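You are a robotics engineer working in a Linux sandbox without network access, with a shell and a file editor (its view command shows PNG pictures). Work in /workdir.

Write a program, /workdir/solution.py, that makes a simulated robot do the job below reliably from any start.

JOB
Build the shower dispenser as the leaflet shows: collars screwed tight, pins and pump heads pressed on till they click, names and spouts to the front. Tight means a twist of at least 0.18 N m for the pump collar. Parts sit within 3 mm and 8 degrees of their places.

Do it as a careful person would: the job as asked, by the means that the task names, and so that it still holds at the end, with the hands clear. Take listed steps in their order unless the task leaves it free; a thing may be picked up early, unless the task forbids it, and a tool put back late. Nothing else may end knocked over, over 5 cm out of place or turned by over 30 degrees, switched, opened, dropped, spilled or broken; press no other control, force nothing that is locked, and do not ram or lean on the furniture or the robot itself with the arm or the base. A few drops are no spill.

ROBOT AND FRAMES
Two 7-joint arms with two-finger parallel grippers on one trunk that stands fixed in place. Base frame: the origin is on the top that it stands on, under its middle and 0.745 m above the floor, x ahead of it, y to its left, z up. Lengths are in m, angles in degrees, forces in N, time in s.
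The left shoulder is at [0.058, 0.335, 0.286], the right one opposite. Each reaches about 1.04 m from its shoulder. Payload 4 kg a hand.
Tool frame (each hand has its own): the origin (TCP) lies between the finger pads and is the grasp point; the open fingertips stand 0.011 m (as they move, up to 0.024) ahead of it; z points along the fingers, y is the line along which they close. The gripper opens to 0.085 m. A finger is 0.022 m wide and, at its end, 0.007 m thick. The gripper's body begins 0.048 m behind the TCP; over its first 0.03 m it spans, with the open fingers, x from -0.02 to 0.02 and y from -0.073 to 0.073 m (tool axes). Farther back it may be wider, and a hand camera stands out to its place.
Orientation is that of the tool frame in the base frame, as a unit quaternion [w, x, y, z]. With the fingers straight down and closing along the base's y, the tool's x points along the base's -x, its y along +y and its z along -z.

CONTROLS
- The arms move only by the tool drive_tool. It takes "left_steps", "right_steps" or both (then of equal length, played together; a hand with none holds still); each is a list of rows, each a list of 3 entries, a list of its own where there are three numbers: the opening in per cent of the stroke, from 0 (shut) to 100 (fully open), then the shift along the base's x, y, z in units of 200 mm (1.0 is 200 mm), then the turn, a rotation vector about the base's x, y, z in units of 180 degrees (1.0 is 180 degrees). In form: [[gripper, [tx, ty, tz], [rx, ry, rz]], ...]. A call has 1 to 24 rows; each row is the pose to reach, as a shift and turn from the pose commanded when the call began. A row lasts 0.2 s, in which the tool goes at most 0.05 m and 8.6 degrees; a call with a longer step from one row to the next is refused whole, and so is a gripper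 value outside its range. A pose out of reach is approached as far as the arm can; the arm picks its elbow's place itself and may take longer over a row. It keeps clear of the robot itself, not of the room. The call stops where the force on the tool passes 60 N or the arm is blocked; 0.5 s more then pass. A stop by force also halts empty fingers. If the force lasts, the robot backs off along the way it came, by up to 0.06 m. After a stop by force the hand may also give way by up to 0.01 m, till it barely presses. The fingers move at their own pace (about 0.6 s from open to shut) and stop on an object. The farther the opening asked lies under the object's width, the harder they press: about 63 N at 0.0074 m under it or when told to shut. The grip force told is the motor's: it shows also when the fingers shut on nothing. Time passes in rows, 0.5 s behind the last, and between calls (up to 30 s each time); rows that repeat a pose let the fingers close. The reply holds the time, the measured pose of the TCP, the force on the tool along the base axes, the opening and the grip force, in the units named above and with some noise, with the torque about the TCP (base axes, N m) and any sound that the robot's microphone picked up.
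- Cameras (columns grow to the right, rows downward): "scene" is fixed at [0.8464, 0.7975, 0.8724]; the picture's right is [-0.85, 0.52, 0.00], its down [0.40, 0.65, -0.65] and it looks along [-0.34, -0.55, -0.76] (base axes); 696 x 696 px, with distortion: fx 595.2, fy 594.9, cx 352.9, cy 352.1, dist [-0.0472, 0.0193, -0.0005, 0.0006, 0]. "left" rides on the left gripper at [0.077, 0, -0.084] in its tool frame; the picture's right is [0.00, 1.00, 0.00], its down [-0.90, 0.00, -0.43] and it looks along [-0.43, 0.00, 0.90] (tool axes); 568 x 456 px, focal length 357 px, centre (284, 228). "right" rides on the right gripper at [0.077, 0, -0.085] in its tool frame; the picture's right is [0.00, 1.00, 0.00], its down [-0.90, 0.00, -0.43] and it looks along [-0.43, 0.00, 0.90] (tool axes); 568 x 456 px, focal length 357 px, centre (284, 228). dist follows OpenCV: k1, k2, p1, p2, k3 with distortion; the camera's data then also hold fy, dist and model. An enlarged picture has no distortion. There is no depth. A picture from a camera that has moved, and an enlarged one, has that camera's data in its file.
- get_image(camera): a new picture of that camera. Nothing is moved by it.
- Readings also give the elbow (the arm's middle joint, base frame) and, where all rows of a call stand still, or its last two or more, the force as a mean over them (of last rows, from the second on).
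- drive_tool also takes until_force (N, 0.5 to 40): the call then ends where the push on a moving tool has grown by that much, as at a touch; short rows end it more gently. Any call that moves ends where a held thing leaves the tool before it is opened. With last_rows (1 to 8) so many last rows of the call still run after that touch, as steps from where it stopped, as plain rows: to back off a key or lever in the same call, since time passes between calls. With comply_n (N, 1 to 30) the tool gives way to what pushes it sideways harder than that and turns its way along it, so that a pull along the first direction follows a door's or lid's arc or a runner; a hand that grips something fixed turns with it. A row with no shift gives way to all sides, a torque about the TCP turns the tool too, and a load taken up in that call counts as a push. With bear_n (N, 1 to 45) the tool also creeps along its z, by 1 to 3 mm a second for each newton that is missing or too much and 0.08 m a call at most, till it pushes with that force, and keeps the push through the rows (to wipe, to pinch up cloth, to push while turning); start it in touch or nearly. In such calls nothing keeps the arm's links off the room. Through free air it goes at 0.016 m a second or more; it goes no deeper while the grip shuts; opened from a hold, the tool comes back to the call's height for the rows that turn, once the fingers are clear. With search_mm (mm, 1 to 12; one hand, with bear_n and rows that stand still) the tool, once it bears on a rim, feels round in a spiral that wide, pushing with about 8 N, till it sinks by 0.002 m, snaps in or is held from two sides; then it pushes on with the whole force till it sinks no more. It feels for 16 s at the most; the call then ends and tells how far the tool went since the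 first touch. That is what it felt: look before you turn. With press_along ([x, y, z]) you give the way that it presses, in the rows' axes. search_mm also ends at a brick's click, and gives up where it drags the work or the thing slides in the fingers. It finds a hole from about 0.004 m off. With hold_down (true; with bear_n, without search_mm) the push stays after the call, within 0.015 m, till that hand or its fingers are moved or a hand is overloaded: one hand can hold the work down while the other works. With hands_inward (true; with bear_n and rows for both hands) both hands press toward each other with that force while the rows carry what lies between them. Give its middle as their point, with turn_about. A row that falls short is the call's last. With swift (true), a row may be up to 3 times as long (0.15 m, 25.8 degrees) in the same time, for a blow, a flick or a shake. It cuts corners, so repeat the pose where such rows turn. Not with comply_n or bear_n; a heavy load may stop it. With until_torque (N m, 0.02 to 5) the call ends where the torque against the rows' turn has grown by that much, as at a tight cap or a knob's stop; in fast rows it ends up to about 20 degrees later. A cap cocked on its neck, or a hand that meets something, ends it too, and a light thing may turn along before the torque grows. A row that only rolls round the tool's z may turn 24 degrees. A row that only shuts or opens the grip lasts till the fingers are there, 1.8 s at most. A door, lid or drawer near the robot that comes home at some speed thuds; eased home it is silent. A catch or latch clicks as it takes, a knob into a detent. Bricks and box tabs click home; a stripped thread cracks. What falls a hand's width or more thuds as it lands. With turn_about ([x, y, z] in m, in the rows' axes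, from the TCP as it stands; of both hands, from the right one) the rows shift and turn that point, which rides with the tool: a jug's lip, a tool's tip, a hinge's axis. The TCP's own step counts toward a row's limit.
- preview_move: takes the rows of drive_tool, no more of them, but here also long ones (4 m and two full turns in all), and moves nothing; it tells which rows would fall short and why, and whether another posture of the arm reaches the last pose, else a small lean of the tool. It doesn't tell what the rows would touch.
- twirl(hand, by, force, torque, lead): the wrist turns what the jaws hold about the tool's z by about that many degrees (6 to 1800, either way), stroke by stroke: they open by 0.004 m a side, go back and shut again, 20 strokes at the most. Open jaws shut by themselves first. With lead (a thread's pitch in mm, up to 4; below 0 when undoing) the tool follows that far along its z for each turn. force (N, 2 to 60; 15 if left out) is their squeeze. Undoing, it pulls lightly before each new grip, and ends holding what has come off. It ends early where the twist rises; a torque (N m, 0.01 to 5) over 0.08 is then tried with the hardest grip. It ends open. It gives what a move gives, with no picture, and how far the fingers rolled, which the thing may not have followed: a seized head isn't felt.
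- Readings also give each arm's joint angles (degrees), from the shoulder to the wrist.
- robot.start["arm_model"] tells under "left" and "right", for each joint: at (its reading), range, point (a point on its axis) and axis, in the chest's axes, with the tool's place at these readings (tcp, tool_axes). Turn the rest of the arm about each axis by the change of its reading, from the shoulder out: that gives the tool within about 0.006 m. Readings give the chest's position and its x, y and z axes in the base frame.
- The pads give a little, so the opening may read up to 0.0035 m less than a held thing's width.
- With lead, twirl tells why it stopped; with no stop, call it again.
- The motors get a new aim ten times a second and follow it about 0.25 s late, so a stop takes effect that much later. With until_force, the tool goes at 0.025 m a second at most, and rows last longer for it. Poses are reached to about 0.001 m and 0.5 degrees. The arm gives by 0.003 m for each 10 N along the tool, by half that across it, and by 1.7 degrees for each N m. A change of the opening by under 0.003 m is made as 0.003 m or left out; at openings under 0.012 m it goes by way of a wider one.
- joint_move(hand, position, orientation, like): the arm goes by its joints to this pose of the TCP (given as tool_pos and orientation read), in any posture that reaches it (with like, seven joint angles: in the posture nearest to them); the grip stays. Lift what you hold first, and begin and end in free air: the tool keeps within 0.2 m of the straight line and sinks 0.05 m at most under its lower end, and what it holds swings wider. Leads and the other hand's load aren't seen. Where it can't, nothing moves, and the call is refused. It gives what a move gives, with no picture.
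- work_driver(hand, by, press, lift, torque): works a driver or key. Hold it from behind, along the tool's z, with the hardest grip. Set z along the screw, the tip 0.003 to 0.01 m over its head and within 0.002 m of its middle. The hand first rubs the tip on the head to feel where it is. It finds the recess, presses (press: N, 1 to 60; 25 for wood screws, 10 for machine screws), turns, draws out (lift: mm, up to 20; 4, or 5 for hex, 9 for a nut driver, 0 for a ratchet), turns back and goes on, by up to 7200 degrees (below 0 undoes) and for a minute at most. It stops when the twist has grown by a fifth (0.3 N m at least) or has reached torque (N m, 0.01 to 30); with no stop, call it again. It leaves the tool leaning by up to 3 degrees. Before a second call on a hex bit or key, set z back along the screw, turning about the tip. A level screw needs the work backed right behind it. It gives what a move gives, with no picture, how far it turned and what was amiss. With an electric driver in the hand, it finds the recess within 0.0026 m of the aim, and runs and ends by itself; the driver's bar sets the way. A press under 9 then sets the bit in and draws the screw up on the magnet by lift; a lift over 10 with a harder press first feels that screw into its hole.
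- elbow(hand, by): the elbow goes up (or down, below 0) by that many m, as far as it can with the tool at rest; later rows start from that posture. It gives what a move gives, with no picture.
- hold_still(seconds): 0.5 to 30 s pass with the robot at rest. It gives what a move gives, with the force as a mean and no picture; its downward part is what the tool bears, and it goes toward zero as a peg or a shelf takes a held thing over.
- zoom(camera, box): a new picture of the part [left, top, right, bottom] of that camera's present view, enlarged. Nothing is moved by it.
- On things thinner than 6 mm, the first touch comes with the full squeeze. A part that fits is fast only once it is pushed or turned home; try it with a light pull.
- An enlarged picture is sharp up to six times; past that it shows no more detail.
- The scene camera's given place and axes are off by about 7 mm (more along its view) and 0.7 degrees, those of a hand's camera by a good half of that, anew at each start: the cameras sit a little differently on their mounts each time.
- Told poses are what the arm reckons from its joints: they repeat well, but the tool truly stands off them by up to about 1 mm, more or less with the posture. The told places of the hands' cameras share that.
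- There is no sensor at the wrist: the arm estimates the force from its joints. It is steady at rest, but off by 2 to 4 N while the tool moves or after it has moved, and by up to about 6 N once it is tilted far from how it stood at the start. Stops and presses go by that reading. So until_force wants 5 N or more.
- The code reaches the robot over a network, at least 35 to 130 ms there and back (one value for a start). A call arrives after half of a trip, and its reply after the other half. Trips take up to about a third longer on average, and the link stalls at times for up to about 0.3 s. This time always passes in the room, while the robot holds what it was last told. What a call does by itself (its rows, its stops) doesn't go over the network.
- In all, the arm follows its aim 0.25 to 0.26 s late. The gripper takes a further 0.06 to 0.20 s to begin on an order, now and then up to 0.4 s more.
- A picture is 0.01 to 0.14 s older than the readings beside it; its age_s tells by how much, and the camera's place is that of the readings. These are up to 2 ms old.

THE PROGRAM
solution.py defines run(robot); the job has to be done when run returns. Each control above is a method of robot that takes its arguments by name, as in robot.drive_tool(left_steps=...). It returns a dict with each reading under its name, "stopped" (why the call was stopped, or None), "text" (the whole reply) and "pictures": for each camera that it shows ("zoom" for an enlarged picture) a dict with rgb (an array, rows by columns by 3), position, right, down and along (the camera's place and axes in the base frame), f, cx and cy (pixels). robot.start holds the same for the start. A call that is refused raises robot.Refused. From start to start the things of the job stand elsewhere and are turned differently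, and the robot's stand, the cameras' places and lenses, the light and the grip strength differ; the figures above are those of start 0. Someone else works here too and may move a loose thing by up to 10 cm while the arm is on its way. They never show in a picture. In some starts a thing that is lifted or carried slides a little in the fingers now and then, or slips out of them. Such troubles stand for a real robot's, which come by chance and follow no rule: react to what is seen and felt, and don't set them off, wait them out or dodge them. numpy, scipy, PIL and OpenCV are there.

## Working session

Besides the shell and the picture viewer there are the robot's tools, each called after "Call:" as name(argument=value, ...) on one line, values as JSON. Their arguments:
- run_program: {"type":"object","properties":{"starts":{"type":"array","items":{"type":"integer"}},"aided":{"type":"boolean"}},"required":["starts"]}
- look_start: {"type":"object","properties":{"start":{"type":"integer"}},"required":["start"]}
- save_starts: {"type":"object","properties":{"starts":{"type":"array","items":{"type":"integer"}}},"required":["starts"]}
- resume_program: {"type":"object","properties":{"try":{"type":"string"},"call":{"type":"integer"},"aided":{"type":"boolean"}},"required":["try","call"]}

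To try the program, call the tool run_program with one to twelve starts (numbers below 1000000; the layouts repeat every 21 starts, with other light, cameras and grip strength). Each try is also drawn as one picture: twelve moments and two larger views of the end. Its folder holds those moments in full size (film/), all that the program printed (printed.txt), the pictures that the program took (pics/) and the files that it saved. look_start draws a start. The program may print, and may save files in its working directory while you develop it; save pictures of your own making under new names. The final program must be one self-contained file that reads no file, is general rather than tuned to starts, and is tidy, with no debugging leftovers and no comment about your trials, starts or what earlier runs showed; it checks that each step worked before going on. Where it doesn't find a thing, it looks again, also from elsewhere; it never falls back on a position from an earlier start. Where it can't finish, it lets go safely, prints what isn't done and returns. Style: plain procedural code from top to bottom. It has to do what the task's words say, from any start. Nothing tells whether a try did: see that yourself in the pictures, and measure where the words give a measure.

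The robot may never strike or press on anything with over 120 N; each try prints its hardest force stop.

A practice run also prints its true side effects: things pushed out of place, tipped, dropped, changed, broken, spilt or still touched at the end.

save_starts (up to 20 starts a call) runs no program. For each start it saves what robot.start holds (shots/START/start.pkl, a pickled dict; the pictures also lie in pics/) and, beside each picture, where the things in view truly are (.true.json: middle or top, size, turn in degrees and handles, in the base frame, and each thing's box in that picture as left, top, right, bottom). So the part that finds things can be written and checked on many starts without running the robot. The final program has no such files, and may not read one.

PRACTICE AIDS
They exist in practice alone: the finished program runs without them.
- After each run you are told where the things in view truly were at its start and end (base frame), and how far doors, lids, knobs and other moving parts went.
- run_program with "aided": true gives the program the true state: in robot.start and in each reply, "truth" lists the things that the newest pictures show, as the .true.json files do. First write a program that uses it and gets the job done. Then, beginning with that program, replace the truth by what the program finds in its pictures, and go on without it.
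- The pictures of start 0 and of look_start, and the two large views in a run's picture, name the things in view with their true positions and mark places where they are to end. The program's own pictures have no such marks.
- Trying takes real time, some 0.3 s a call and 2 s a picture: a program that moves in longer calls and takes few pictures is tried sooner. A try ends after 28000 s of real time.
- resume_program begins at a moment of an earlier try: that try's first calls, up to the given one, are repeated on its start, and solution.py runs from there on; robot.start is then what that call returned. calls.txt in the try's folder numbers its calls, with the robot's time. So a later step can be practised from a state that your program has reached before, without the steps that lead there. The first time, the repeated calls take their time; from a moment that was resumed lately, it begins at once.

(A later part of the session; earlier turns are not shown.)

```bash
cd /workdir/dev; cat p0*.py p1_geom.py p2_parts.py
```

```text
"""Builds the shower dispenser as its leaflet shows. Lengths are in mm and angles in degrees."""
import itertools

import cv2
import numpy as np
from scipy.spatial.transform import Rotation

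# ---------------------------------------------------------------- frames

def unit(v):
    v = np.asarray(v, float)
    return v / np.maximum(np.linalg.norm(v, axis=-1, keepdims=True), 1e-12)


def frame(p=(0, 0, 0), rot=None):
    T = np.eye(4)
    T[:3, 3] = p
    if rot is not None:
        T[:3, :3] = rot
    return T


def shift(x, y, z):
    return frame((x, y, z))


def turn(axis, degrees):
    axis = np.eye(3)['xyz'.index(axis)] if isinstance(axis, str) else unit(axis)
    return frame(rot=cv2.Rodrigues(axis * np.radians(degrees))[0])


def inverse(T):
    return frame(-T[:3, :3].T @ T[:3, 3], T[:3, :3].T)


def apply(T, points):
    return np.asarray(points, float) @ T[:3, :3].T + T[:3, 3]


def rotvec(rot):
    return Rotation.from_matrix(rot[:3, :3]).as_rotvec()


def angle(a, b):
    return float(np.degrees(np.arccos(np.clip(unit(a) @ unit(b), -1, 1))))


def heading(v):
    return float(np.degrees(np.arctan2(v[1], v[0])))


def wrap(degrees):
    return (degrees + 180) % 360 - 180


def nudge(T, twist):
    """Shift T and turn it about its own origin; both are given in the outer frame."""
    return frame(T[:3, 3] + twist[:3], cv2.Rodrigues(np.asarray(twist[3:6], float))[0] @ T[:3, :3])


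def between(A, B, share):
    return nudge(A, share * np.r_[B[:3, 3] - A[:3, 3], rotvec(B[:3, :3] @ A[:3, :3].T)])


def raised(T, height):
    return shift(0, 0, height) @ T


def gap(A, B):
    """Distance in mm and angle in degrees between two frames."""
    return float(np.linalg.norm(A[:3, 3] - B[:3, 3])), float(np.degrees(np.linalg.norm(rotvec(A[:3, :3] @ B[:3, :3].T))))


# ---------------------------------------------------------------- solids

def box(x0, x1, y0, y1, z0, z1, fillet=0.0, cut=False, edges=True):
    lo, hi = np.minimum([x0, y0, z0], [x1, y1, z1]), np.maximum([x0, y0, z0], [x1, y1, z1])
    return dict(round=False, lo=lo.astype(float), hi=hi.astype(float), fillet=fillet, cut=cut, edges=edges)


def rod(r, z0, z1, x=0.0, y=0.0, fillet=0.0, cut=False, edges=True):
    return dict(box(x - r, x + r, y - r, y + r, z0, z1, fillet, cut, edges), round=True)


def bounds(solids):
    whole = [s for s in solids if not s['cut']]
    return dict(whole[0], round=False, fillet=0.0, lo=np.min([s['lo'] for s in whole], 0), hi=np.max([s['hi'] for s in whole], 0))


def corners(solid, margin=0.0):
    return np.array(list(itertools.product(*zip(solid['lo'] - margin, solid['hi'] + margin))))


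def depth_in(solid, points):
    """How deep the points lie in a solid (below zero: outside)."""
    half = (solid['hi'] - solid['lo']) / 2
    d = np.abs(points - (solid['hi'] + solid['lo']) / 2)
    if solid['round']:
        q = np.stack([np.hypot(d[..., 0], d[..., 1]) - half[0], d[..., 2] - half[2]], -1)
    else:
        q = d - half
    return -np.linalg.norm(np.maximum(q, 0), axis=-1) - np.minimum(q.max(-1), 0)


def filled(solids, points):
    inside = np.zeros(len(points), bool)
    for s in solids:
        hit = depth_in(s, points) > 0
        inside = inside & ~hit if s['cut'] else inside | hit
    return inside


def ray_span(solid, origin, rays, margin):
    """Where the rays origin + t * ray enter and leave a solid that is shrunk by margin."""
    lo, hi = solid['lo'] + margin, solid['hi'] - margin
    safe = np.where(np.abs(rays) < 1e-9, 1e-9, rays)
    a, b = (lo - origin) / safe, (hi - origin) / safe
    near, far = np.minimum(a, b), np.maximum(a, b)
    if not solid['round']:
        return near.max(1), far.min(1)
    o, d = origin[:2] - (lo[:2] + hi[:2]) / 2, safe[:, :2]
    dd, od = (d * d).sum(1), d @ o
    root = od ** 2 - dd * (o @ o - ((hi[0] - lo[0]) / 2) ** 2)
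    reach = np.sqrt(np.maximum(root, 0))
    enter, leave = np.maximum((-od - reach) / dd, near[:, 2]), np.minimum((-od + reach) / dd, far[:, 2])
    return enter, np.where(root > 0, leave, enter - 1)


def hidden(solids, eye, points, margin=0.25):
    """Which points the solids hide from the eye; all in the solids' frame."""
    rays = points - eye
    cuts = [ray_span(s, eye, rays, -abs(margin)) for s in solids if s['cut']]
    out = np.zeros(len(points), bool)
    for s in solids:
        if not s['cut']:
            enter, leave = ray_span(s, eye, rays, margin + (0.42 * s['fillet'] if margin > 0 else 0))
            leave = np.minimum(leave, 1)
            for a, b in cuts + cuts[::-1]:
                enter = np.where((a <= enter) & (b > enter), b, enter)
            out |= (enter < leave) & (leave > 0)
    return out


def shape(solids, step=2.0, keep=None):
    """Solids with samples of their edges: place, tangent, the normals of both faces, and radius."""
    rows, eye = [], np.eye(3)

    def add(points, tangent, n1, n2, radius, side=0):
        columns = [np.broadcast_to(v, points.shape) for v in (points, tangent, n1, n2)]
        rows.append(np.column_stack(columns + [np.full(len(points), radius), np.full(len(points), side)]))

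    def spread(a, b):
        n = max(int((b - a) / step + 0.37), 1)
        return a + (b - a) * (np.arange(n) + 0.5) / n

    for s in solids:
        if not s['edges']:
            continue
        middle, half, f = (s['lo'] + s['hi']) / 2, (s['hi'] - s['lo']) / 2, s['fillet']
        sign = -1 if s['cut'] else 1
        if s['round']:
            phi = np.linspace(0, 2 * np.pi, max(int(6.3 * half[0] / step + 0.37), 16), endpoint=False)
            out = np.column_stack([np.cos(phi), np.sin(phi), 0 * phi])
            for end in (-1, 1):
                add(middle + out * (half[0] - f) + eye[2] * end * (half[2] - f), np.cross(eye[2], out), out * sign, eye[2] * end, f)
                if not s['cut']:
                    add(middle + np.outer(spread(f - half[2], half[2] - f), eye[2]), eye[2], eye[0], eye[1], half[0], end)
            continue
        for k in range(3):
            i, j = (k + 1) % 3, (k + 2) % 3
            for a in (-1, 1):
                for b in (-1, 1):
                    corner = middle + eye[i] * a * (half[i] - f) + eye[j] * b * (half[j] - f)
                    flip = [sign if axis != 2 else 1 for axis in (i, j)]
                    add(corner + np.outer(spread(f - half[k], half[k] - f), eye[k]), eye[k], eye[i] * a * flip[0], eye[j] * b * flip[1], f)
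    rows = np.vstack(rows)
    P, n1, n2, radius, side = rows[:, :3], rows[:, 6:9], rows[:, 9:12], rows[:, 12:13], rows[:, 13]
    corner = P + radius * (n1 + n2)
    quarters = [filled(solids, corner + 0.2 * (a * n1 + b * n2)) for a, b in ((-1, -1), (-1, 1), (1, -1), (1, 1))]
    real = (side != 0) | (quarters[0] & ~quarters[1] & ~quarters[2] & ~quarters[3])
    if keep is not None:
        real &= keep(P)
    rows = rows[real]
    lo, hi = bounds(solids)['lo'], bounds(solids)['hi']
    return dict(solids=solids, P=rows[:, :3], T=rows[:, 3:6], n1=rows[:, 6:9], n2=rows[:, 9:12], radius=rows[:, 12], side=rows[:, 13],
                own=np.ones(len(rows), bool), lo=lo, hi=hi, core=(lo + hi) / 2)


def skin(solids, step):
    """Points all over the faces of the solids."""
    points = []
    for s in solids:
        if not s['cut']:
            half = (s['hi'] - s['lo']) / 2
            u = np.stack(np.meshgrid(*[np.linspace(-1, 1, int(2 * h / step) + 2) for h in half]), -1).reshape(-1, 3)
            u = u[np.abs(u).max(1) == 1]
            if s['round']:
                u[:, :2] = unit(u[:, :2]) * np.abs(u[:, :2]).max(1, keepdims=True)
            points.append(s['lo'] + half * (1 + u))
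    return np.vstack(points)
# ---------------------------------------------------------------- the kit
# The work frame lies on the mat under the middle pocket: x points to the dispenser's front, y along its bar.

MAT_TOP = 12.0
POCKETS = {'green': -62.0, 'orange': 0.0, 'blue': 62.0}
SIDES = (-1, 1)
DOWN = turn('y', 180)

MAT = shape([box(-75, 215, -385, 385, -MAT_TOP, 0)], 12)
BASE = shape(
    [box(-28.8, 85.7, -111.7, 111.7, 0, 5.7), box(34.8, 85.9, -94.6, 94.6, 5.7, 11.8), box(37.2, 83.3, -91.1, 91.1, 5.7, 11.8, cut=True),
     box(23, 27, -111.7, 111.7, 5.7, 33.8), box(-28.8, -23, -111.7, 111.7, 5.7, 51.7)]
    + [s for k in SIDES for s in (box(-23, 23, k * 84.9, k * 111.7, 5.7, 69.7), rod(9.9, 69.7, 88, 0, k * 100),
                                  rod(4.5, 87, 88, 0, k * 100, cut=True), box(-23, 23, k * 23, k * 39, 5.7, 33.7))]
    + [s for k in SIDES for y in POCKETS.values() for s in (box(27, 35.7, y + k * 22.8, y + k * 25.9, 5.7, 25.8),
                                                            box(33.1, 35.7, y + k * 19.8, y + k * 22.8, 5.7, 25.8))])
STOPS = [box(x, x + 26, k * 96, k * 121, 0, 8) for x in (-38, 69) for k in SIDES]
LEAFLET = shape([box(-5, 0, -210, 210, 0, 297)]
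                + [box(-1, 0, y + 1, y + 100, z + 1, z + 86, cut=True) for y in (-202, -101, 0, 101) for z in (8, 95, 182)], 8)
LEANING = turn('y', -30)
TRUNK = [rod(55, 0, 100), box(-130, 45, -35, 35, 50, 105), rod(28, 100, 1200, -20)]


def rest(pose, holder=()):
    """A way for a part to lie: its pose over the surface, and the wooden holder under it in the part's frame."""
    return dict(pose=pose, holder=list(holder))


def kind(solids, core, turns, rests, grips, step, keep=None, **facts):
    """core is a point in the part's bulk; turns tells how many turns about z leave it the same, 0 for a round part.

    A grip is a point between the pads, the heading of the closing line, the width, and how far the fingertips reach past the point.
    Among the facts: entry is how far over its place the part begins to be guided, drop how far over it it may be let go,
    and lean how far the tool may lean as it puts the part in.
    """
    body = shape(solids, step, keep)
    for way in rests:
        way['body'] = both = shape(solids + [s for s in way['holder'] if s['edges']], step, keep)
        both.update(core=np.array(core, float), own=np.max([depth_in(s, both['P']) for s in solids], 0) > -0.05)
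    return dict({'squeeze': 8, **facts}, body=body, core=np.array(core, float), turns=turns, rests=rests, grips=grips)


def lying(height, tilt=90, axis='y'):
    return rest(shift(0, 0, height) @ turn(axis, tilt))


UPRIGHT = np.eye(4)
ALL_ROUND = range(0, 180, 30)
LABEL_ROWS = [19, 21, 23]
PIN_TUBE = [rod(6.5, -23, 0)]
KINDS = dict(
    trough=kind([box(-22, 22, -90, 90, 0, 3)]
                + [s for k in SIDES for s in (box(k * 19, k * 22, -90, 90, 3, 16), box(-19, 19, k * 87, k * 90, 3, 16))],
                (0, 0, 8), 2, [rest(UPRIGHT), lying(16, 180), lying(22)],
                [((k * 20.5, y, 12), 90, 3, 4) for y in (12, -12, 35, -35, 60, -60) for k in SIDES], 3, entry=6, drop=3, lean=16),
    grid=kind([box(-18, 18, -86, 86, 18, 20.8)] + [box(k * 15, k * 18, -86, 86, 0, 18) for k in SIDES]
              + [box(-15.2, 15.2, y - 3.3, y + 3.3, 18, 20.8, cut=True) for y in (-80, -70, -60, -30, 30, 60, 70, 80)],
              (0, 0, 15), 2, [rest(UPRIGHT), lying(21, 180), lying(18)],
              [((0, y, 16), 90, 36, 4) for y in (0, 20, -20, 42, -42, 62, -62)], 3, entry=13, drop=9, lean=16),
    plate=kind([box(-2.5, 2.5, -22, 22, 0, 30, 0.8)], (0, 0, 18), 1,
               [rest(UPRIGHT, [box(i * 2.9, i * 8, k * 11, k * 19, 0, 9, 0.6) for i in SIDES for k in SIDES]), lying(2.5), rest(UPRIGHT)],
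               [((0, 0, 25), 90, 5, 4), ((0, 0, 24), 0, 44, 4)], 1.2, entry=20, drop=14, lean=76),
    bottle=kind([box(-22, 22, -22, 22, 0, 82, 2.5), rod(11, 82, 103.2), rod(7.5, 102, 103.2, cut=True)], (0, 0, 45), 4, [rest(UPRIGHT), lying(22)],
                [((0, 0, z), yaw, 44, 12) for z in (68, 52) for yaw in (0, 90)], 2, lambda P: (np.hypot(P[:, 0], P[:, 1]) > 14) | (P[:, 2] > 88),
                entry=64, drop=3, lean=46, squeeze=5),
    bar=kind([box(-17.9, 17.9, -111.9, 111.9, 0, 5.9)] + [rod(13.4, 4.9, 5.9, 0, y, cut=True) for y in POCKETS.values()]
             + [rod(4.5, 4.9, 5.9, 0, k * 100, cut=True) for k in SIDES], (0, 0, 3), 2,
             [rest(shift(0, 0, 10), [box(i * 10, i * 23, k * 70, k * 95, -10, 3, edges=False) for i in SIDES for k in SIDES]), rest(UPRIGHT)],
             [((0, y, 3), 90, 36, 3.5) for y in (0, 31, -31)], 2.5, entry=22, drop=4, lean=16),
    pin=kind([rod(7.5, 0, 11), rod(6, 11, 12.5), rod(3.1, -24, 0, fillet=1.5)], (0, 0, 6), 0,
             [rest(shift(0, 0, 23), PIN_TUBE), lying(7.5), lying(7.3, 102), lying(12.5, 180)],
             [((0, 0, 6), yaw, 15, 4.5) for yaw in ALL_ROUND], 1, entry=21, drop=8, lean=61),
    pump=kind([rod(10.5, 0, 1.3), rod(6, 1.3, 20), rod(3.5, 20, 31, fillet=1), rod(6.5, -30, 0), rod(2, -96, -30)], (0, 0, 10), 0,
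              [rest(shift(0, 0, 98), [rod(11.1, -98, 0)]), lying(10.5, 95)],
              [((0, 0, 12), yaw, 12, 8) for yaw in ALL_ROUND], 1.5, entry=96, drop=12, lean=61),
    collar=kind([rod(14.5, 0, 19), rod(13.3, 19, 20), rod(6.4, 17, 20, cut=True)], (0, 0, 12), 0, [rest(UPRIGHT), lying(20, 180), lying(14.5)],
                [((0, 0, 11), yaw, 29, 7) for yaw in ALL_ROUND], 1.2, entry=46, drop=18, lean=61),
    head=kind([rod(12, 0, 10), rod(13, 10, 18.3, fillet=2.5), box(0, 50, -3.4, 3.4, 12.3, 16.8, 1)], (0, 0, 11), 1,
              [rest(UPRIGHT), lying(18.3, 180), lying(13, 90, 'x'), lying(13, -90, 'x')],
              [((0, 0, 11), yaw, 26, 7) for yaw in (0, 30, -30)], 1.2, entry=9, drop=4, lean=61),
    tube=kind([rod(6.5, 0, 23), rod(3.6, 21, 23, cut=True)], (0, 0, 12), 0, [rest(UPRIGHT)], [], 1))


def new_part(name, kind_name, colour, place=None, onto=None):
    return dict(KINDS[kind_name], name=name, kind=kind_name, colour=colour, place=place, onto=onto,
                pose=None, rest=None, holder=None, grip=None, done=False, failed=set())


def kit():
    """The parts in the leaflet's order, each with its place in the work frame and the part that it goes onto."""
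    trough = new_part('drip trough', 'trough', 'white', shift(60.2, 0, 6))
    parts = [trough, new_part('drip grid', 'grid', 'black', shift(60.2, 0, 9), trough)]
    parts += [new_part(c + ' name plate', 'plate', c, shift(30.05, y, 6)) for c, y in POCKETS.items()]
    row = [new_part(c + ' bottle', 'bottle', c, shift(0, y, 6)) for c, y in POCKETS.items()]
    parts += row + [new_part('locking bar', 'bar', 'black', shift(0, 0, 88))]
    parts += [new_part(name + ' pin', 'pin', 'red', shift(0, y, 94)) for name, y in (('first', -100), ('second', 100))]
    for name, colour, z in (('pump', 'white', 110), ('collar', 'chrome', 95), ('head', 'black', 132)):
        layer = [new_part('%s of the %s bottle' % (name, c), name, colour, shift(0, POCKETS[c], z), onto) for c, onto in zip(POCKETS, row)]
        parts, row = parts + layer, layer if name == 'pump' else row
    return parts


# ---------------------------------------------------------------- the gripper

MOUNT = frame((76.75, 0, -85), Rotation.from_euler('zyx', [90, -25.5, 0], degrees=True).as_matrix())
STROKE = 85.0


def fingertip(opening):
    """How far the fingertips stand ahead of the tool point."""
    return float(np.sqrt(57.15 ** 2 - (opening / 2 - 6) ** 2) - 33.1)


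def fingers(opening):
    g, tip = opening / 2, fingertip(opening)
    return [s for k in SIDES for s in (
        box(-11, 11, k * g, k * (g + 6.7), tip - 37.5, tip), box(-7.5, 7.5, k * (g + 6.7), k * (g + 12.7), tip - 38, tip - 7),
        box(-19.5, 19.5, k * g, k * (g + 14), tip - 58, tip - 38), box(-14, 14, k * (g + 14), k * (g + 31), tip - 60, tip - 40),
        box(-19.5, 19.5, 0, k * max(g + 31, 62), -100, max(tip - 58, -48)))]


HAND = [rod(39, -170, -98), box(-55, -30, -14, 14, -122, -83), box(35, 99, -14, 14, -122, -83), box(35, 79, -47, 47, -168, -139)]


def pads(opening):
    """The finger pads without their rounded corners and their hidden backs."""
    g, tip = opening / 2 + 0.05, fingertip(opening)
    return shape([box(-11, 11, k * g, k * (g + 6.6), tip - 37.5, tip) for k in SIDES], 1.0,
                 lambda P: ~((P[:, 2] > tip - 4) & (np.abs(P[:, 0]) > 7)) & ~((np.abs(P[:, 1]) > g + 2) & (P[:, 0] < 10) & (P[:, 2] < tip - 1)))
```

```bash
cd /workdir/dev; cat p3_fit.py p3b_search.py p4_arm.py
```

```text
# ---------------------------------------------------------------- fitting shapes to pictures

EYES = {}


def as_view(picture, name):
    u, _, vt = np.linalg.svd(np.column_stack([picture['right'], picture['down'], picture['along']]))
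    rgb = np.asarray(picture['rgb'])
    return dict(name=name, told=frame(np.array(picture['position']) * 1000, u @ vt), f=picture['f'],
                centre=np.array([picture['cx'], picture['cy']]) - 0.5, rgb=rgb,
                soft=cv2.GaussianBlur(np.sqrt(rgb.astype(np.float32) + 12) * 20, (0, 0), 0.8), blockers=[], like={}, mat=np.zeros((0, 2)))


def camera(view):
    return view['told'] @ EYES.get(view['name'], np.eye(4))


def project(view, points):
    c = apply(inverse(camera(view)), points)
    return c[..., :2] / np.maximum(c[..., 2:], 1e-3) * view['f'] + view['centre']


def on_level(view, pixels, z):
    """Where the rays through these pixels meet the level z."""
    C = camera(view)
    flat = (np.asarray(pixels, float) - view['centre']) / view['f']
    rays = np.concatenate([flat, np.ones_like(flat[..., :1])], -1) @ C[:3, :3].T
    return C[:3, 3] + rays * (z - C[2, 3]) / np.minimum(rays[..., 2:], -1e-3)


def in_picture(view, pixels, border=2):
    h, w = view['rgb'].shape[:2]
    return (pixels[..., 0] > border) & (pixels[..., 0] < w - 1 - border) & (pixels[..., 1] > border) & (pixels[..., 1] < h - 1 - border)


def sample(image, pixels):
    flat = pixels.reshape(-1, 2).astype(np.float32)
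    flat = np.vstack([flat, np.zeros((-len(flat) % 1000, 2), np.float32)]).reshape(-1, 1000, 2)
    values = cv2.remap(image, flat, None, cv2.INTER_LINEAR, borderMode=cv2.BORDER_REPLICATE)
    return values.reshape((-1,) + image.shape[2:])[:pixels[..., 0].size].reshape(pixels.shape[:-1] + image.shape[2:])


def covered(view, points, others=(), margin=0.25):
    """Which points the fingers or the other shapes hide in this view."""
    eye, out = camera(view)[:3, 3], np.zeros(len(points), bool)
    for solids, T in list(view['blockers']) + list(others):
        back = inverse(T)
        origin, local = apply(back, eye), apply(back, points)
        near = hidden([bounds(solids)], origin, local, min(margin, 0))
        if near.any():
            out[near] |= hidden(solids, origin, local[near], margin)
    return out


def seen_edges(body, eye, every=1):
    """The edge samples that a shape turns to the eye: points, tangents, outward ways and outline flags, in its own frame."""
    P, tangent, n1, n2, radius, side = (body[k][::every] for k in ('P', 'T', 'n1', 'n2', 'radius', 'side'))
    toward = unit(eye - P)
    across = unit(np.cross(tangent, toward))
    face1, face2 = (n1 * toward).sum(1) > 0, (n2 * toward).sum(1) > 0
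    outline = (face1 != face2) | (side != 0)
    across *= np.where(side != 0, side, np.sign((across * (n1 + n2)).sum(1)) + 0.0)[:, None]
    ok = (outline | (face1 & face2 & (radius < 0.9))) & (np.abs((tangent * toward).sum(1)) < 0.97)
    points = P + radius[:, None] * np.where(outline[:, None], across, unit(n1 + n2))
    ok[ok] = ~hidden(body['solids'], eye, points[ok])
    return points[ok], tangent[ok], across[ok], (outline & body['own'][::every])[ok], np.flatnonzero(ok)


def edge_points(view, body, T, others=()):
    """The visible edge samples of a shape at pose T: points, pixels, outward picture normals and outline flags."""
    local, tangent, across, outline, index = seen_edges(body, apply(inverse(T), camera(view)[:3, 3]))
    X = apply(T, local)
    pixels = project(view, X)
    ok = in_picture(view, pixels, 3)
    ok[ok] = ~covered(view, X[ok], others)
    X, pixels = X[ok], pixels[ok]
    along = project(view, X + 0.1 * tangent[ok] @ T[:3, :3].T) - pixels
    normal = unit(np.column_stack([-along[:, 1], along[:, 0]]))
    outward = ((project(view, X + 0.1 * across[ok] @ T[:3, :3].T) - pixels) * normal).sum(1)
    return X, pixels, normal * np.where(outward < 0, -1, 1)[:, None], outline[ok], index[ok]


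def find_edges(view, pixels, normal, reach):
    """Offset along each normal of the likeliest edge within reach pixels, and its strength."""
    steps = np.arange(-int(reach) - 3, int(reach) + 4)
    along = np.column_stack([-normal[:, 1], normal[:, 0]])
    line = pixels[:, None] + steps[:, None] * normal[:, None]
    profile = sum(sample(view['soft'], line + k * along[:, None]) for k in (-1.5, 0, 1.5)) / 3
    slope = np.linalg.norm(profile[:, 2:] - profile[:, :-2], axis=2) / 2
    left, middle, right = slope[:, :-2], slope[:, 1:-1], slope[:, 2:]
    offset = steps[2:-2] + 0.5 * (left - right) / np.minimum(left - 2 * middle + right, -1e-6)
    worth = np.where((middle > left) & (middle >= right), middle ** 0.7 * np.exp(-np.minimum((offset / reach) ** 2, 20)), 0)
    best, rows = worth.argmax(1), np.arange(len(pixels))
    found = worth[rows, best] > 0
    return np.where(found, offset[rows, best], 0), np.where(found, middle[rows, best], 0)


def edge_rows(view, body, T, reach, others=()):
    """For each visible edge sample: its point, the way that it would move, how far (mm), and a weight."""
    X, pixels, normal, _, index = edge_points(view, body, T, others)
    if len(X) == 0:
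        return X, X, np.zeros(0), np.zeros(0), index
    C = camera(view)
    local = apply(inverse(C), X)
    scale = view['f'] / local[:, 2]
    reach = max(reach * np.median(scale), 1.2)
    offset, strength = find_edges(view, pixels, normal, reach)
    way = np.column_stack([normal, -(normal * local[:, :2]).sum(1) / local[:, 2]]) @ C[:3, :3].T
    weight = np.clip((strength - 1.5) / 6, 0, 1) / (1 + (offset / (0.4 * reach)) ** 2) ** 2
    return X, way, offset / scale, weight, index


def fit(pairs, T, spread=(5, 5, 5, 5, 5, 5), reaches=(3, 2, 1.2, 0.7, 0.4, 0.3), others=(), axes=None, prior=None):
    """Move shapes together till their edges lie on the edges in the views that they are paired with.

    spread tells how far it may be from prior along and about the given axes (mm, degrees).
    Gives the pose, the share of its visible edges that were found, and their number.
    """
    prior = T if prior is None else prior
    basis = np.kron(np.eye(2), np.eye(3) if axes is None else axes[:3, :3])
    sigma = np.maximum(np.r_[spread[:3], np.radians(spread[3:])], 1e-6)
    share, count = 0.0, 0
    for reach in reaches:
        X, way, error, weight, _ = (np.concatenate(c) for c in zip(*[edge_rows(v, body, T, reach, others) for v, body in pairs]))
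        count = len(X)
        if count < 8:
            return T, 0.0, count
        J = np.column_stack([way, np.cross(X - T[:3, 3], way)]) @ basis
        off = np.r_[T[:3, 3] - prior[:3, 3], rotvec(T[:3, :3] @ prior[:3, :3].T)] @ basis
        w = weight / (0.35 + 0.5 * reach) ** 2
        step = np.linalg.solve(J.T @ (J * w[:, None]) + np.diag(sigma ** -2), J.T @ (w * error) - off / sigma ** 2)
        T = nudge(T, basis @ step)
        share = float(np.mean(np.minimum(weight * 2.5, 1)))
    return T, share, count


def lattice(*steps):
    return np.array(list(itertools.product(*steps)), float)


def scan(view, body, T, shifts, slack, others=()):
    """How well a shape's edges lie within slack mm of the view's edges, for each of many shifts from T."""
    X, _, normal, _, _ = edge_points(view, body, T, others)
    if len(X) < 10:
        return np.zeros(len(shifts))
    X, normal = X[::len(X) // 200 + 1], normal[::len(X) // 200 + 1]
    reach = round(max(slack * view['f'] / np.median(np.linalg.norm(X - camera(view)[:3, 3], axis=1)), 1))
    if reach not in view['like']:
        view['like'][reach] = cv2.GaussianBlur(view['soft'], (0, 0), reach / 2)
    image, at = view['like'][reach], project(view, X + shifts[:, None])
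    across, along = (np.linalg.norm(sample(image, at + reach * way) - sample(image, at - reach * way), axis=2)
                     for way in (normal, normal[:, ::-1] * [-1, 1]))
    lift = np.maximum(across - along - 2, 0)
    return (lift / (lift + 12)).mean(1)
# ---------------------------------------------------------------- searching pictures

def ramp(value, low, high):
    return np.clip((value - low) / (high - low), 0, 1)


def likeness(view, colour):
    """For each pixel, how much it looks like the colour, from 0 to 1."""
    if colour not in view['like']:
        R, G, B = np.log(cv2.GaussianBlur(view['rgb'].astype(np.float32), (0, 0), 0.7) + 6).transpose(2, 0, 1)
        light, tint = (R + G + B) / 3, cv2.GaussianBlur(G - (R + B) / 2, (0, 0), 1)
        plain = 1 - ramp(np.maximum(np.abs(R - B - 0.1), 2 * np.abs(tint)), 0.35, 0.55)
        mat_light, mat_tint = np.median(light), 0.09
        if len(view['mat']) > 60:
            lights, tints = sample(light, view['mat']), sample(tint, view['mat'])
            mat_tint = np.clip(np.percentile(tints, 60), 0.03, 0.15)
            mat_light = np.percentile(lights[np.argsort(np.abs(tints - mat_tint))[:len(tints) // 3]], 65)
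        grey = plain * ramp(mat_tint - tint, 0.03, 0.065)
        view['like'][colour] = dict(
            green=lambda: ramp(np.minimum(G - R, G - B), 0.14, 0.32),
            blue=lambda: ramp(np.minimum(B - R - 0.1, B - G + 0.05), 0.1, 0.3),
            orange=lambda: ramp(np.minimum(R - G, G - B), 0.13, 0.3),
            wood=lambda: ramp(np.minimum(R - G + 0.05, G - B), 0.14, 0.26),
            red=lambda: ramp(np.minimum(R + B - 2 * G, R - G - 0.1), 0.15, 0.4),
            black=lambda: np.maximum(plain * ramp(mat_light - light, 0.35, 0.7), grey * ramp(mat_light - light, -0.25, -0.05)),
            white=lambda: grey * ramp(light - mat_light, -0.1, 0.15),
            mat=lambda: plain * ramp(cv2.GaussianBlur(tint, (0, 0), 2) - np.median(tint), 0.02, 0.05),
            chrome=lambda: grey, paper=lambda: plain)[colour]().astype(np.float32)
    return view['like'][colour]


OUTLINED = ('green', 'blue', 'orange', 'wood', 'red', 'black', 'mat')


def evidence(view, colour, pixels):
    """Maps over a grid of pixels: for 16 outward ways of an outline, then for 8 ways of an inner edge."""
    spacing = np.linalg.norm(np.diff(pixels[len(pixels) // 2], axis=0), axis=1)[len(pixels) // 2]
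    h, w = view['rgb'].shape[:2]
    lo = np.clip(pixels.reshape(-1, 2).min(0).astype(int) - 8, 0, [w - 2, h - 2])
    hi = np.clip(pixels.reshape(-1, 2).max(0).astype(int) + 8, lo + 2, [w, h])
    crop = np.dstack([view['soft'][lo[1]:hi[1], lo[0]:hi[0]], likeness(view, colour)[lo[1]:hi[1], lo[0]:hi[0]]])
    flat = sample(cv2.GaussianBlur(crop, (0, 0), float(np.clip(0.4 * spacing, 0.1, 8))), pixels - lo)
    gx, gy = (cv2.Sobel(flat, cv2.CV_32F, 1 - k, k, scale=1 / 8) for k in (0, 1))
    xx, xy, yy = ((a[..., :3] * b[..., :3]).sum(2) for a, b in ((gx, gx), (gx, gy), (gy, gy)))
    maps = np.zeros((24,) + xx.shape, np.float32)
    for k in range(8):
        c, s = float(np.cos(k * np.pi / 8)), float(np.sin(k * np.pi / 8))
        power = np.maximum(c * c * xx + 2 * c * s * xy + s * s * yy, 0)
        edge = ramp(np.sqrt(power) - 1.3 * np.sqrt(np.maximum(xx + yy - power, 0)), 1, 9)
        maps[16 + k] = maps[k] = maps[8 + k] = edge
        if colour in OUTLINED:
            fall = -3.5 * (c * gx[..., 3] + s * gy[..., 3])
            maps[k], maps[8 + k] = (0.5 * edge + 0.5 * np.clip(sign * fall, 0, 1) for sign in (1, -1))
    maps = np.array([0.6 * cv2.blur(cv2.dilate(m, np.ones((3, 3))), (3, 3)) + 0.4 * m for m in maps])
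    maps[:, ~in_picture(view, pixels)] = 0.15
    return maps


def search(view, body, colour, pose, yaws, centre, radius, others=()):
    """The best place within radius of centre for a shape that lies as in pose and is turned by one of yaws: (score, pose)."""
    eye, middle = camera(view)[:3, 3], apply(pose, body['core'])
    step = max(float(np.linalg.norm(body['hi'] - body['lo'])) / 55, 1.0, radius / 40)
    n = int((radius * 1.2 + 1.3 * np.linalg.norm(body['P'] - body['core'], axis=1).max()) / step) + 3
    x, y = np.meshgrid(centre[0] + step * np.arange(-n, n + 1), centre[1] + step * np.arange(-n, n + 1))
    places = np.stack([x, y, np.full(x.shape, middle[2])], -1)
    pixels = project(view, places)
    like = cv2.dilate(sample(likeness(view, colour), pixels) * in_picture(view, pixels), np.ones((9, 9)))
    free = (np.maximum(np.abs(x - centre[0]), np.abs(y - centre[1])) <= radius) & (like > 0.6) & in_picture(view, pixels)
    if free.any():
        free[free] = ~covered(view, places[free] + [0, 0, 3], others, -2)
    if not free.any():
        return 0.0, None
    maps = evidence(view, colour, pixels)
    offsets = ((places[free, :2] - centre[:2]) / step).astype(np.float32)
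    best = 0.0, None
    for yaw in yaws:
        T = shift(centre[0], centre[1], 0) @ turn('z', yaw) @ shift(-middle[0], -middle[1], 0) @ pose
        local, tangent, across, outline, _ = seen_edges(body, apply(inverse(T), eye), len(body['P']) // 260 + 1)
        X = apply(T, np.stack([local, local + 0.1 * tangent, local + 0.1 * across]))
        stretch = (eye[2] - middle[2]) / np.maximum(eye[2] - X[..., 2:], 1)
        at, ahead, beside = eye[:2] + stretch * (X[..., :2] - eye[:2])
        normal = (ahead - at)[:, ::-1] * [-1, 1]
        normal *= np.sign(((beside - at) * normal).sum(1))[:, None]
        way = np.round(np.arctan2(normal[:, 1], normal[:, 0]) * 8 / np.pi).astype(np.int32) % 16
        cells = ((at - centre[:2]) / step + n + 0.5).astype(np.float32)[:, :, None] + stretch[0].astype(np.float32)[:, :, None] * offsets.T
        cells = np.clip(cells, 0, 2 * n).astype(np.int32)
        index = (np.where(outline, way, 16 + way % 8)[:, None] * (2 * n + 1) + cells[:, 1]) * (2 * n + 1) + cells[:, 0]
        weight = np.where(outline, 1.0, 0.6).astype(np.float32)
        score = weight @ maps.take(index) / max(weight.sum(), 1)
        if score.max() > best[0]:
            best = float(score.max()), shift(*offsets[score.argmax()] * step, 0) @ T
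    return best


def agreement(view, body, colour, T, others=()):
    """How well a shape at T agrees with a view, from 0 to 1, and what share of its edges the view shows."""
    X, pixels, normal, outline, _ = edge_points(view, body, T, others)
    eye = camera(view)[:3, 3]
    shown = len(X) / max(len(seen_edges(body, apply(inverse(T), eye))[0]), 1)
    if len(X) < 10:
        return 0.0, shown
    scale = view['f'] / np.median(np.linalg.norm(X - eye, axis=1))
    along = normal[:, ::-1] * [-1, 1]

    def slope(at, way):
        return np.linalg.norm(sum(sample(view['soft'], at + way + k * along) - sample(view['soft'], at - way + k * along) for k in (-1, 1)), axis=1) / 4

    slack = max(0.4 * scale, 0.7)
    spots = [pixels + k * slack * normal for k in (-1, -0.5, 0, 0.5, 1)]
    edge = ramp(np.max([slope(at, normal) - 1.3 * slope(at, along) for at in spots], 0), 1, 5)
    score = np.average(edge, weights=np.where(outline, 1, 0.5))
    if colour in OUTLINED and outline.any():
        inside, outside = (sample(likeness(view, colour), pixels[outline] + k * max(1.2 * scale, 1.8) * normal[outline]).mean() for k in SIDES)
        score *= ramp(inside, 0.05, 0.45) * (1 - 0.4 * ramp(outside - inside, -0.2, 0))
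    return float(score), shown
# ---------------------------------------------------------------- the arms

HANDS = ('left', 'right')
SWIVELS = np.arange(-60, 61, 12)
STATE = {}
ARMS = {}


def command(name, **arguments):
    reply = getattr(STATE['robot'], name)(**arguments)
    if 'time_s' in reply:
        STATE.update(reply=reply, steady=name == 'hold_still')
    return reply


def tool(hand):
    w, x, y, z = STATE['reply'][hand + '_orientation']
    return frame(np.array(STATE['reply'][hand + '_tool_pos']) * 1000, Rotation.from_quat([x, y, z, w]).as_matrix())


def joints(hand):
    return np.array(STATE['reply'][hand + '_joint angles'], float)


def width(hand):
    return STATE['reply'][hand + '_gripper_width'] * 1000


def forward(hand, q):
    """Tool frames, joint points and joint axes for rows of joint angles."""
    arm, q = ARMS[hand], np.atleast_2d(q)
    R, p = np.tile(np.eye(3), (len(q), 1, 1)), np.zeros((len(q), 3))
    points, axes = [], []
    for point, axis, change in zip(arm['point'], arm['axis'], np.radians(q - arm['at']).T):
        points.append(R @ point + p)
        axes.append(R @ axis)
        K = np.cross(np.eye(3), axis)
        R = R @ (np.eye(3) + np.sin(change)[:, None, None] * K + (1 - np.cos(change))[:, None, None] * (K @ K))
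        p = points[-1] - R @ point
    T = np.tile(np.eye(4), (len(q), 1, 1))
    T[:, :3, :3], T[:, :3, 3] = R, p
    return T @ arm['tool'], np.stack(points, 1), np.stack(axes, 1)


def read_arms(start):
    """Take over the arms' models, and the lengths and senses that they have when stretched upright."""
    chest = frame(np.array(start['chest position']) * 1000, np.array(start['chest axes']).T)
    for hand in HANDS:
        model = start['arm_model'][hand]
        rot = Rotation.from_matrix(np.array(model['tool_axes']).T).as_matrix()
        arm = ARMS[hand] = dict(at=np.array(model['at']), range=np.array(model['range']), axis=unit(np.array(model['axis']) @ chest[:3, :3].T),
                                point=apply(chest, np.array(model['point']) * 1000), tool=chest @ frame(np.array(model['tcp']) * 1000, rot))
        T, points, axes = (a[0] for a in forward(hand, np.zeros(7)))
        arm.update(shoulder=np.r_[points[0, :2], points[1, 2]], lengths=np.diff([points[1, 2], points[3, 2], points[5, 2], T[2, 3]]),
                   sense=np.sign(axes[np.arange(7), [2, 1, 2, 1, 2, 1, 2]]), upright=T[:3, :3], aim=tool(hand), opening=STROKE)


def settle(hand, q, T, rounds=3):
    """The joint angles nearest to the rows of q that put the tool at T."""
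    for _ in range(rounds):
        now, points, axes = forward(hand, q)
        spin = Rotation.from_matrix(T[:3, :3] @ now[:, :3, :3].transpose(0, 2, 1)).as_rotvec()
        error = np.concatenate([T[:3, 3] - now[:, :3, 3], spin * 300], 1)
        J = np.concatenate([np.cross(axes, now[:, None, :3, 3] - points), axes * 300], 2)
        q = q + np.degrees(J @ np.linalg.solve(J.transpose(0, 2, 1) @ J + 25 * np.eye(6), error[..., None]))[..., 0]
    return q


def room(hand, q):
    """How far the nearest joint is from its limit."""
    limits = ARMS[hand]['range']
    return np.minimum(q - limits[:, 0], limits[:, 1] - q).min(-1)


def zyz(R):
    first = np.arctan2(R[:, 1, 2], R[:, 0, 2])
    middle = np.arccos(np.clip(R[:, 2, 2], -1, 1))
    both = np.arctan2(R[:, 1, 0] - R[:, 0, 1], R[:, 0, 0] + R[:, 1, 1])
    angles = np.degrees(np.column_stack([first, middle, both - first]))
    return angles, angles * [1, -1, 1] + [180, 0, 180]


def postures(hand, T):
    """Elbow-up joint angles that reach T, with a cost for each, the cheapest first."""
    arm = ARMS[hand]
    upper, lower, last = arm['lengths']
    reach = T[:3, 3] - last * T[:3, 2] - arm['shoulder']
    far, along = np.linalg.norm(reach), unit(reach)
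    if not upper - lower + 50 < far < upper + lower - 8:
        return np.zeros((0, 7)), np.zeros(0)
    side = unit(np.cross([0, 0, 1], along))
    swivel = np.radians(SWIVELS)[:, None]
    out = np.cos(swivel) * np.cross(along, side) + np.sin(swivel) * side
    lift = np.arccos((upper ** 2 + far ** 2 - lower ** 2) / (2 * upper * far))
    bend = 180 - np.degrees(np.arccos((upper ** 2 + lower ** 2 - far ** 2) / (2 * upper * lower)))
    z, y = np.cos(lift) * along + np.sin(lift) * out, np.cross(out, along)
    R = np.stack([np.cross(y, z), y, z], 2)
    wrists = zyz((R @ turn('y', bend)[:3, :3]).transpose(0, 2, 1) @ T[:3, :3] @ arm['upright'].T)
    q = np.vstack([np.column_stack([s, np.full(len(s), bend), w]) for s in zyz(R) for w in wrists])
    q, swivel = wrap(q * arm['sense']), np.tile(SWIVELS, 4)
    ok = (room(hand, q) > 0) & (np.abs(q[:, 2]) < 110)
    if not ok.any():
        return np.zeros((0, 7)), np.zeros(0)
    q, swivel = settle(hand, q[ok], T), swivel[ok]
    spare = room(hand, q)
    cost = (swivel / 40) ** 2 + (np.maximum(35 - spare, 0) / 18) ** 2 + (np.maximum(25 - np.abs(q[:, 5]), 0) / 12) ** 2 + (q[:, 4] / 150) ** 2
    order = [i for i in np.argsort(cost) if spare[i] > 4]
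    return q[order], cost[order]
```

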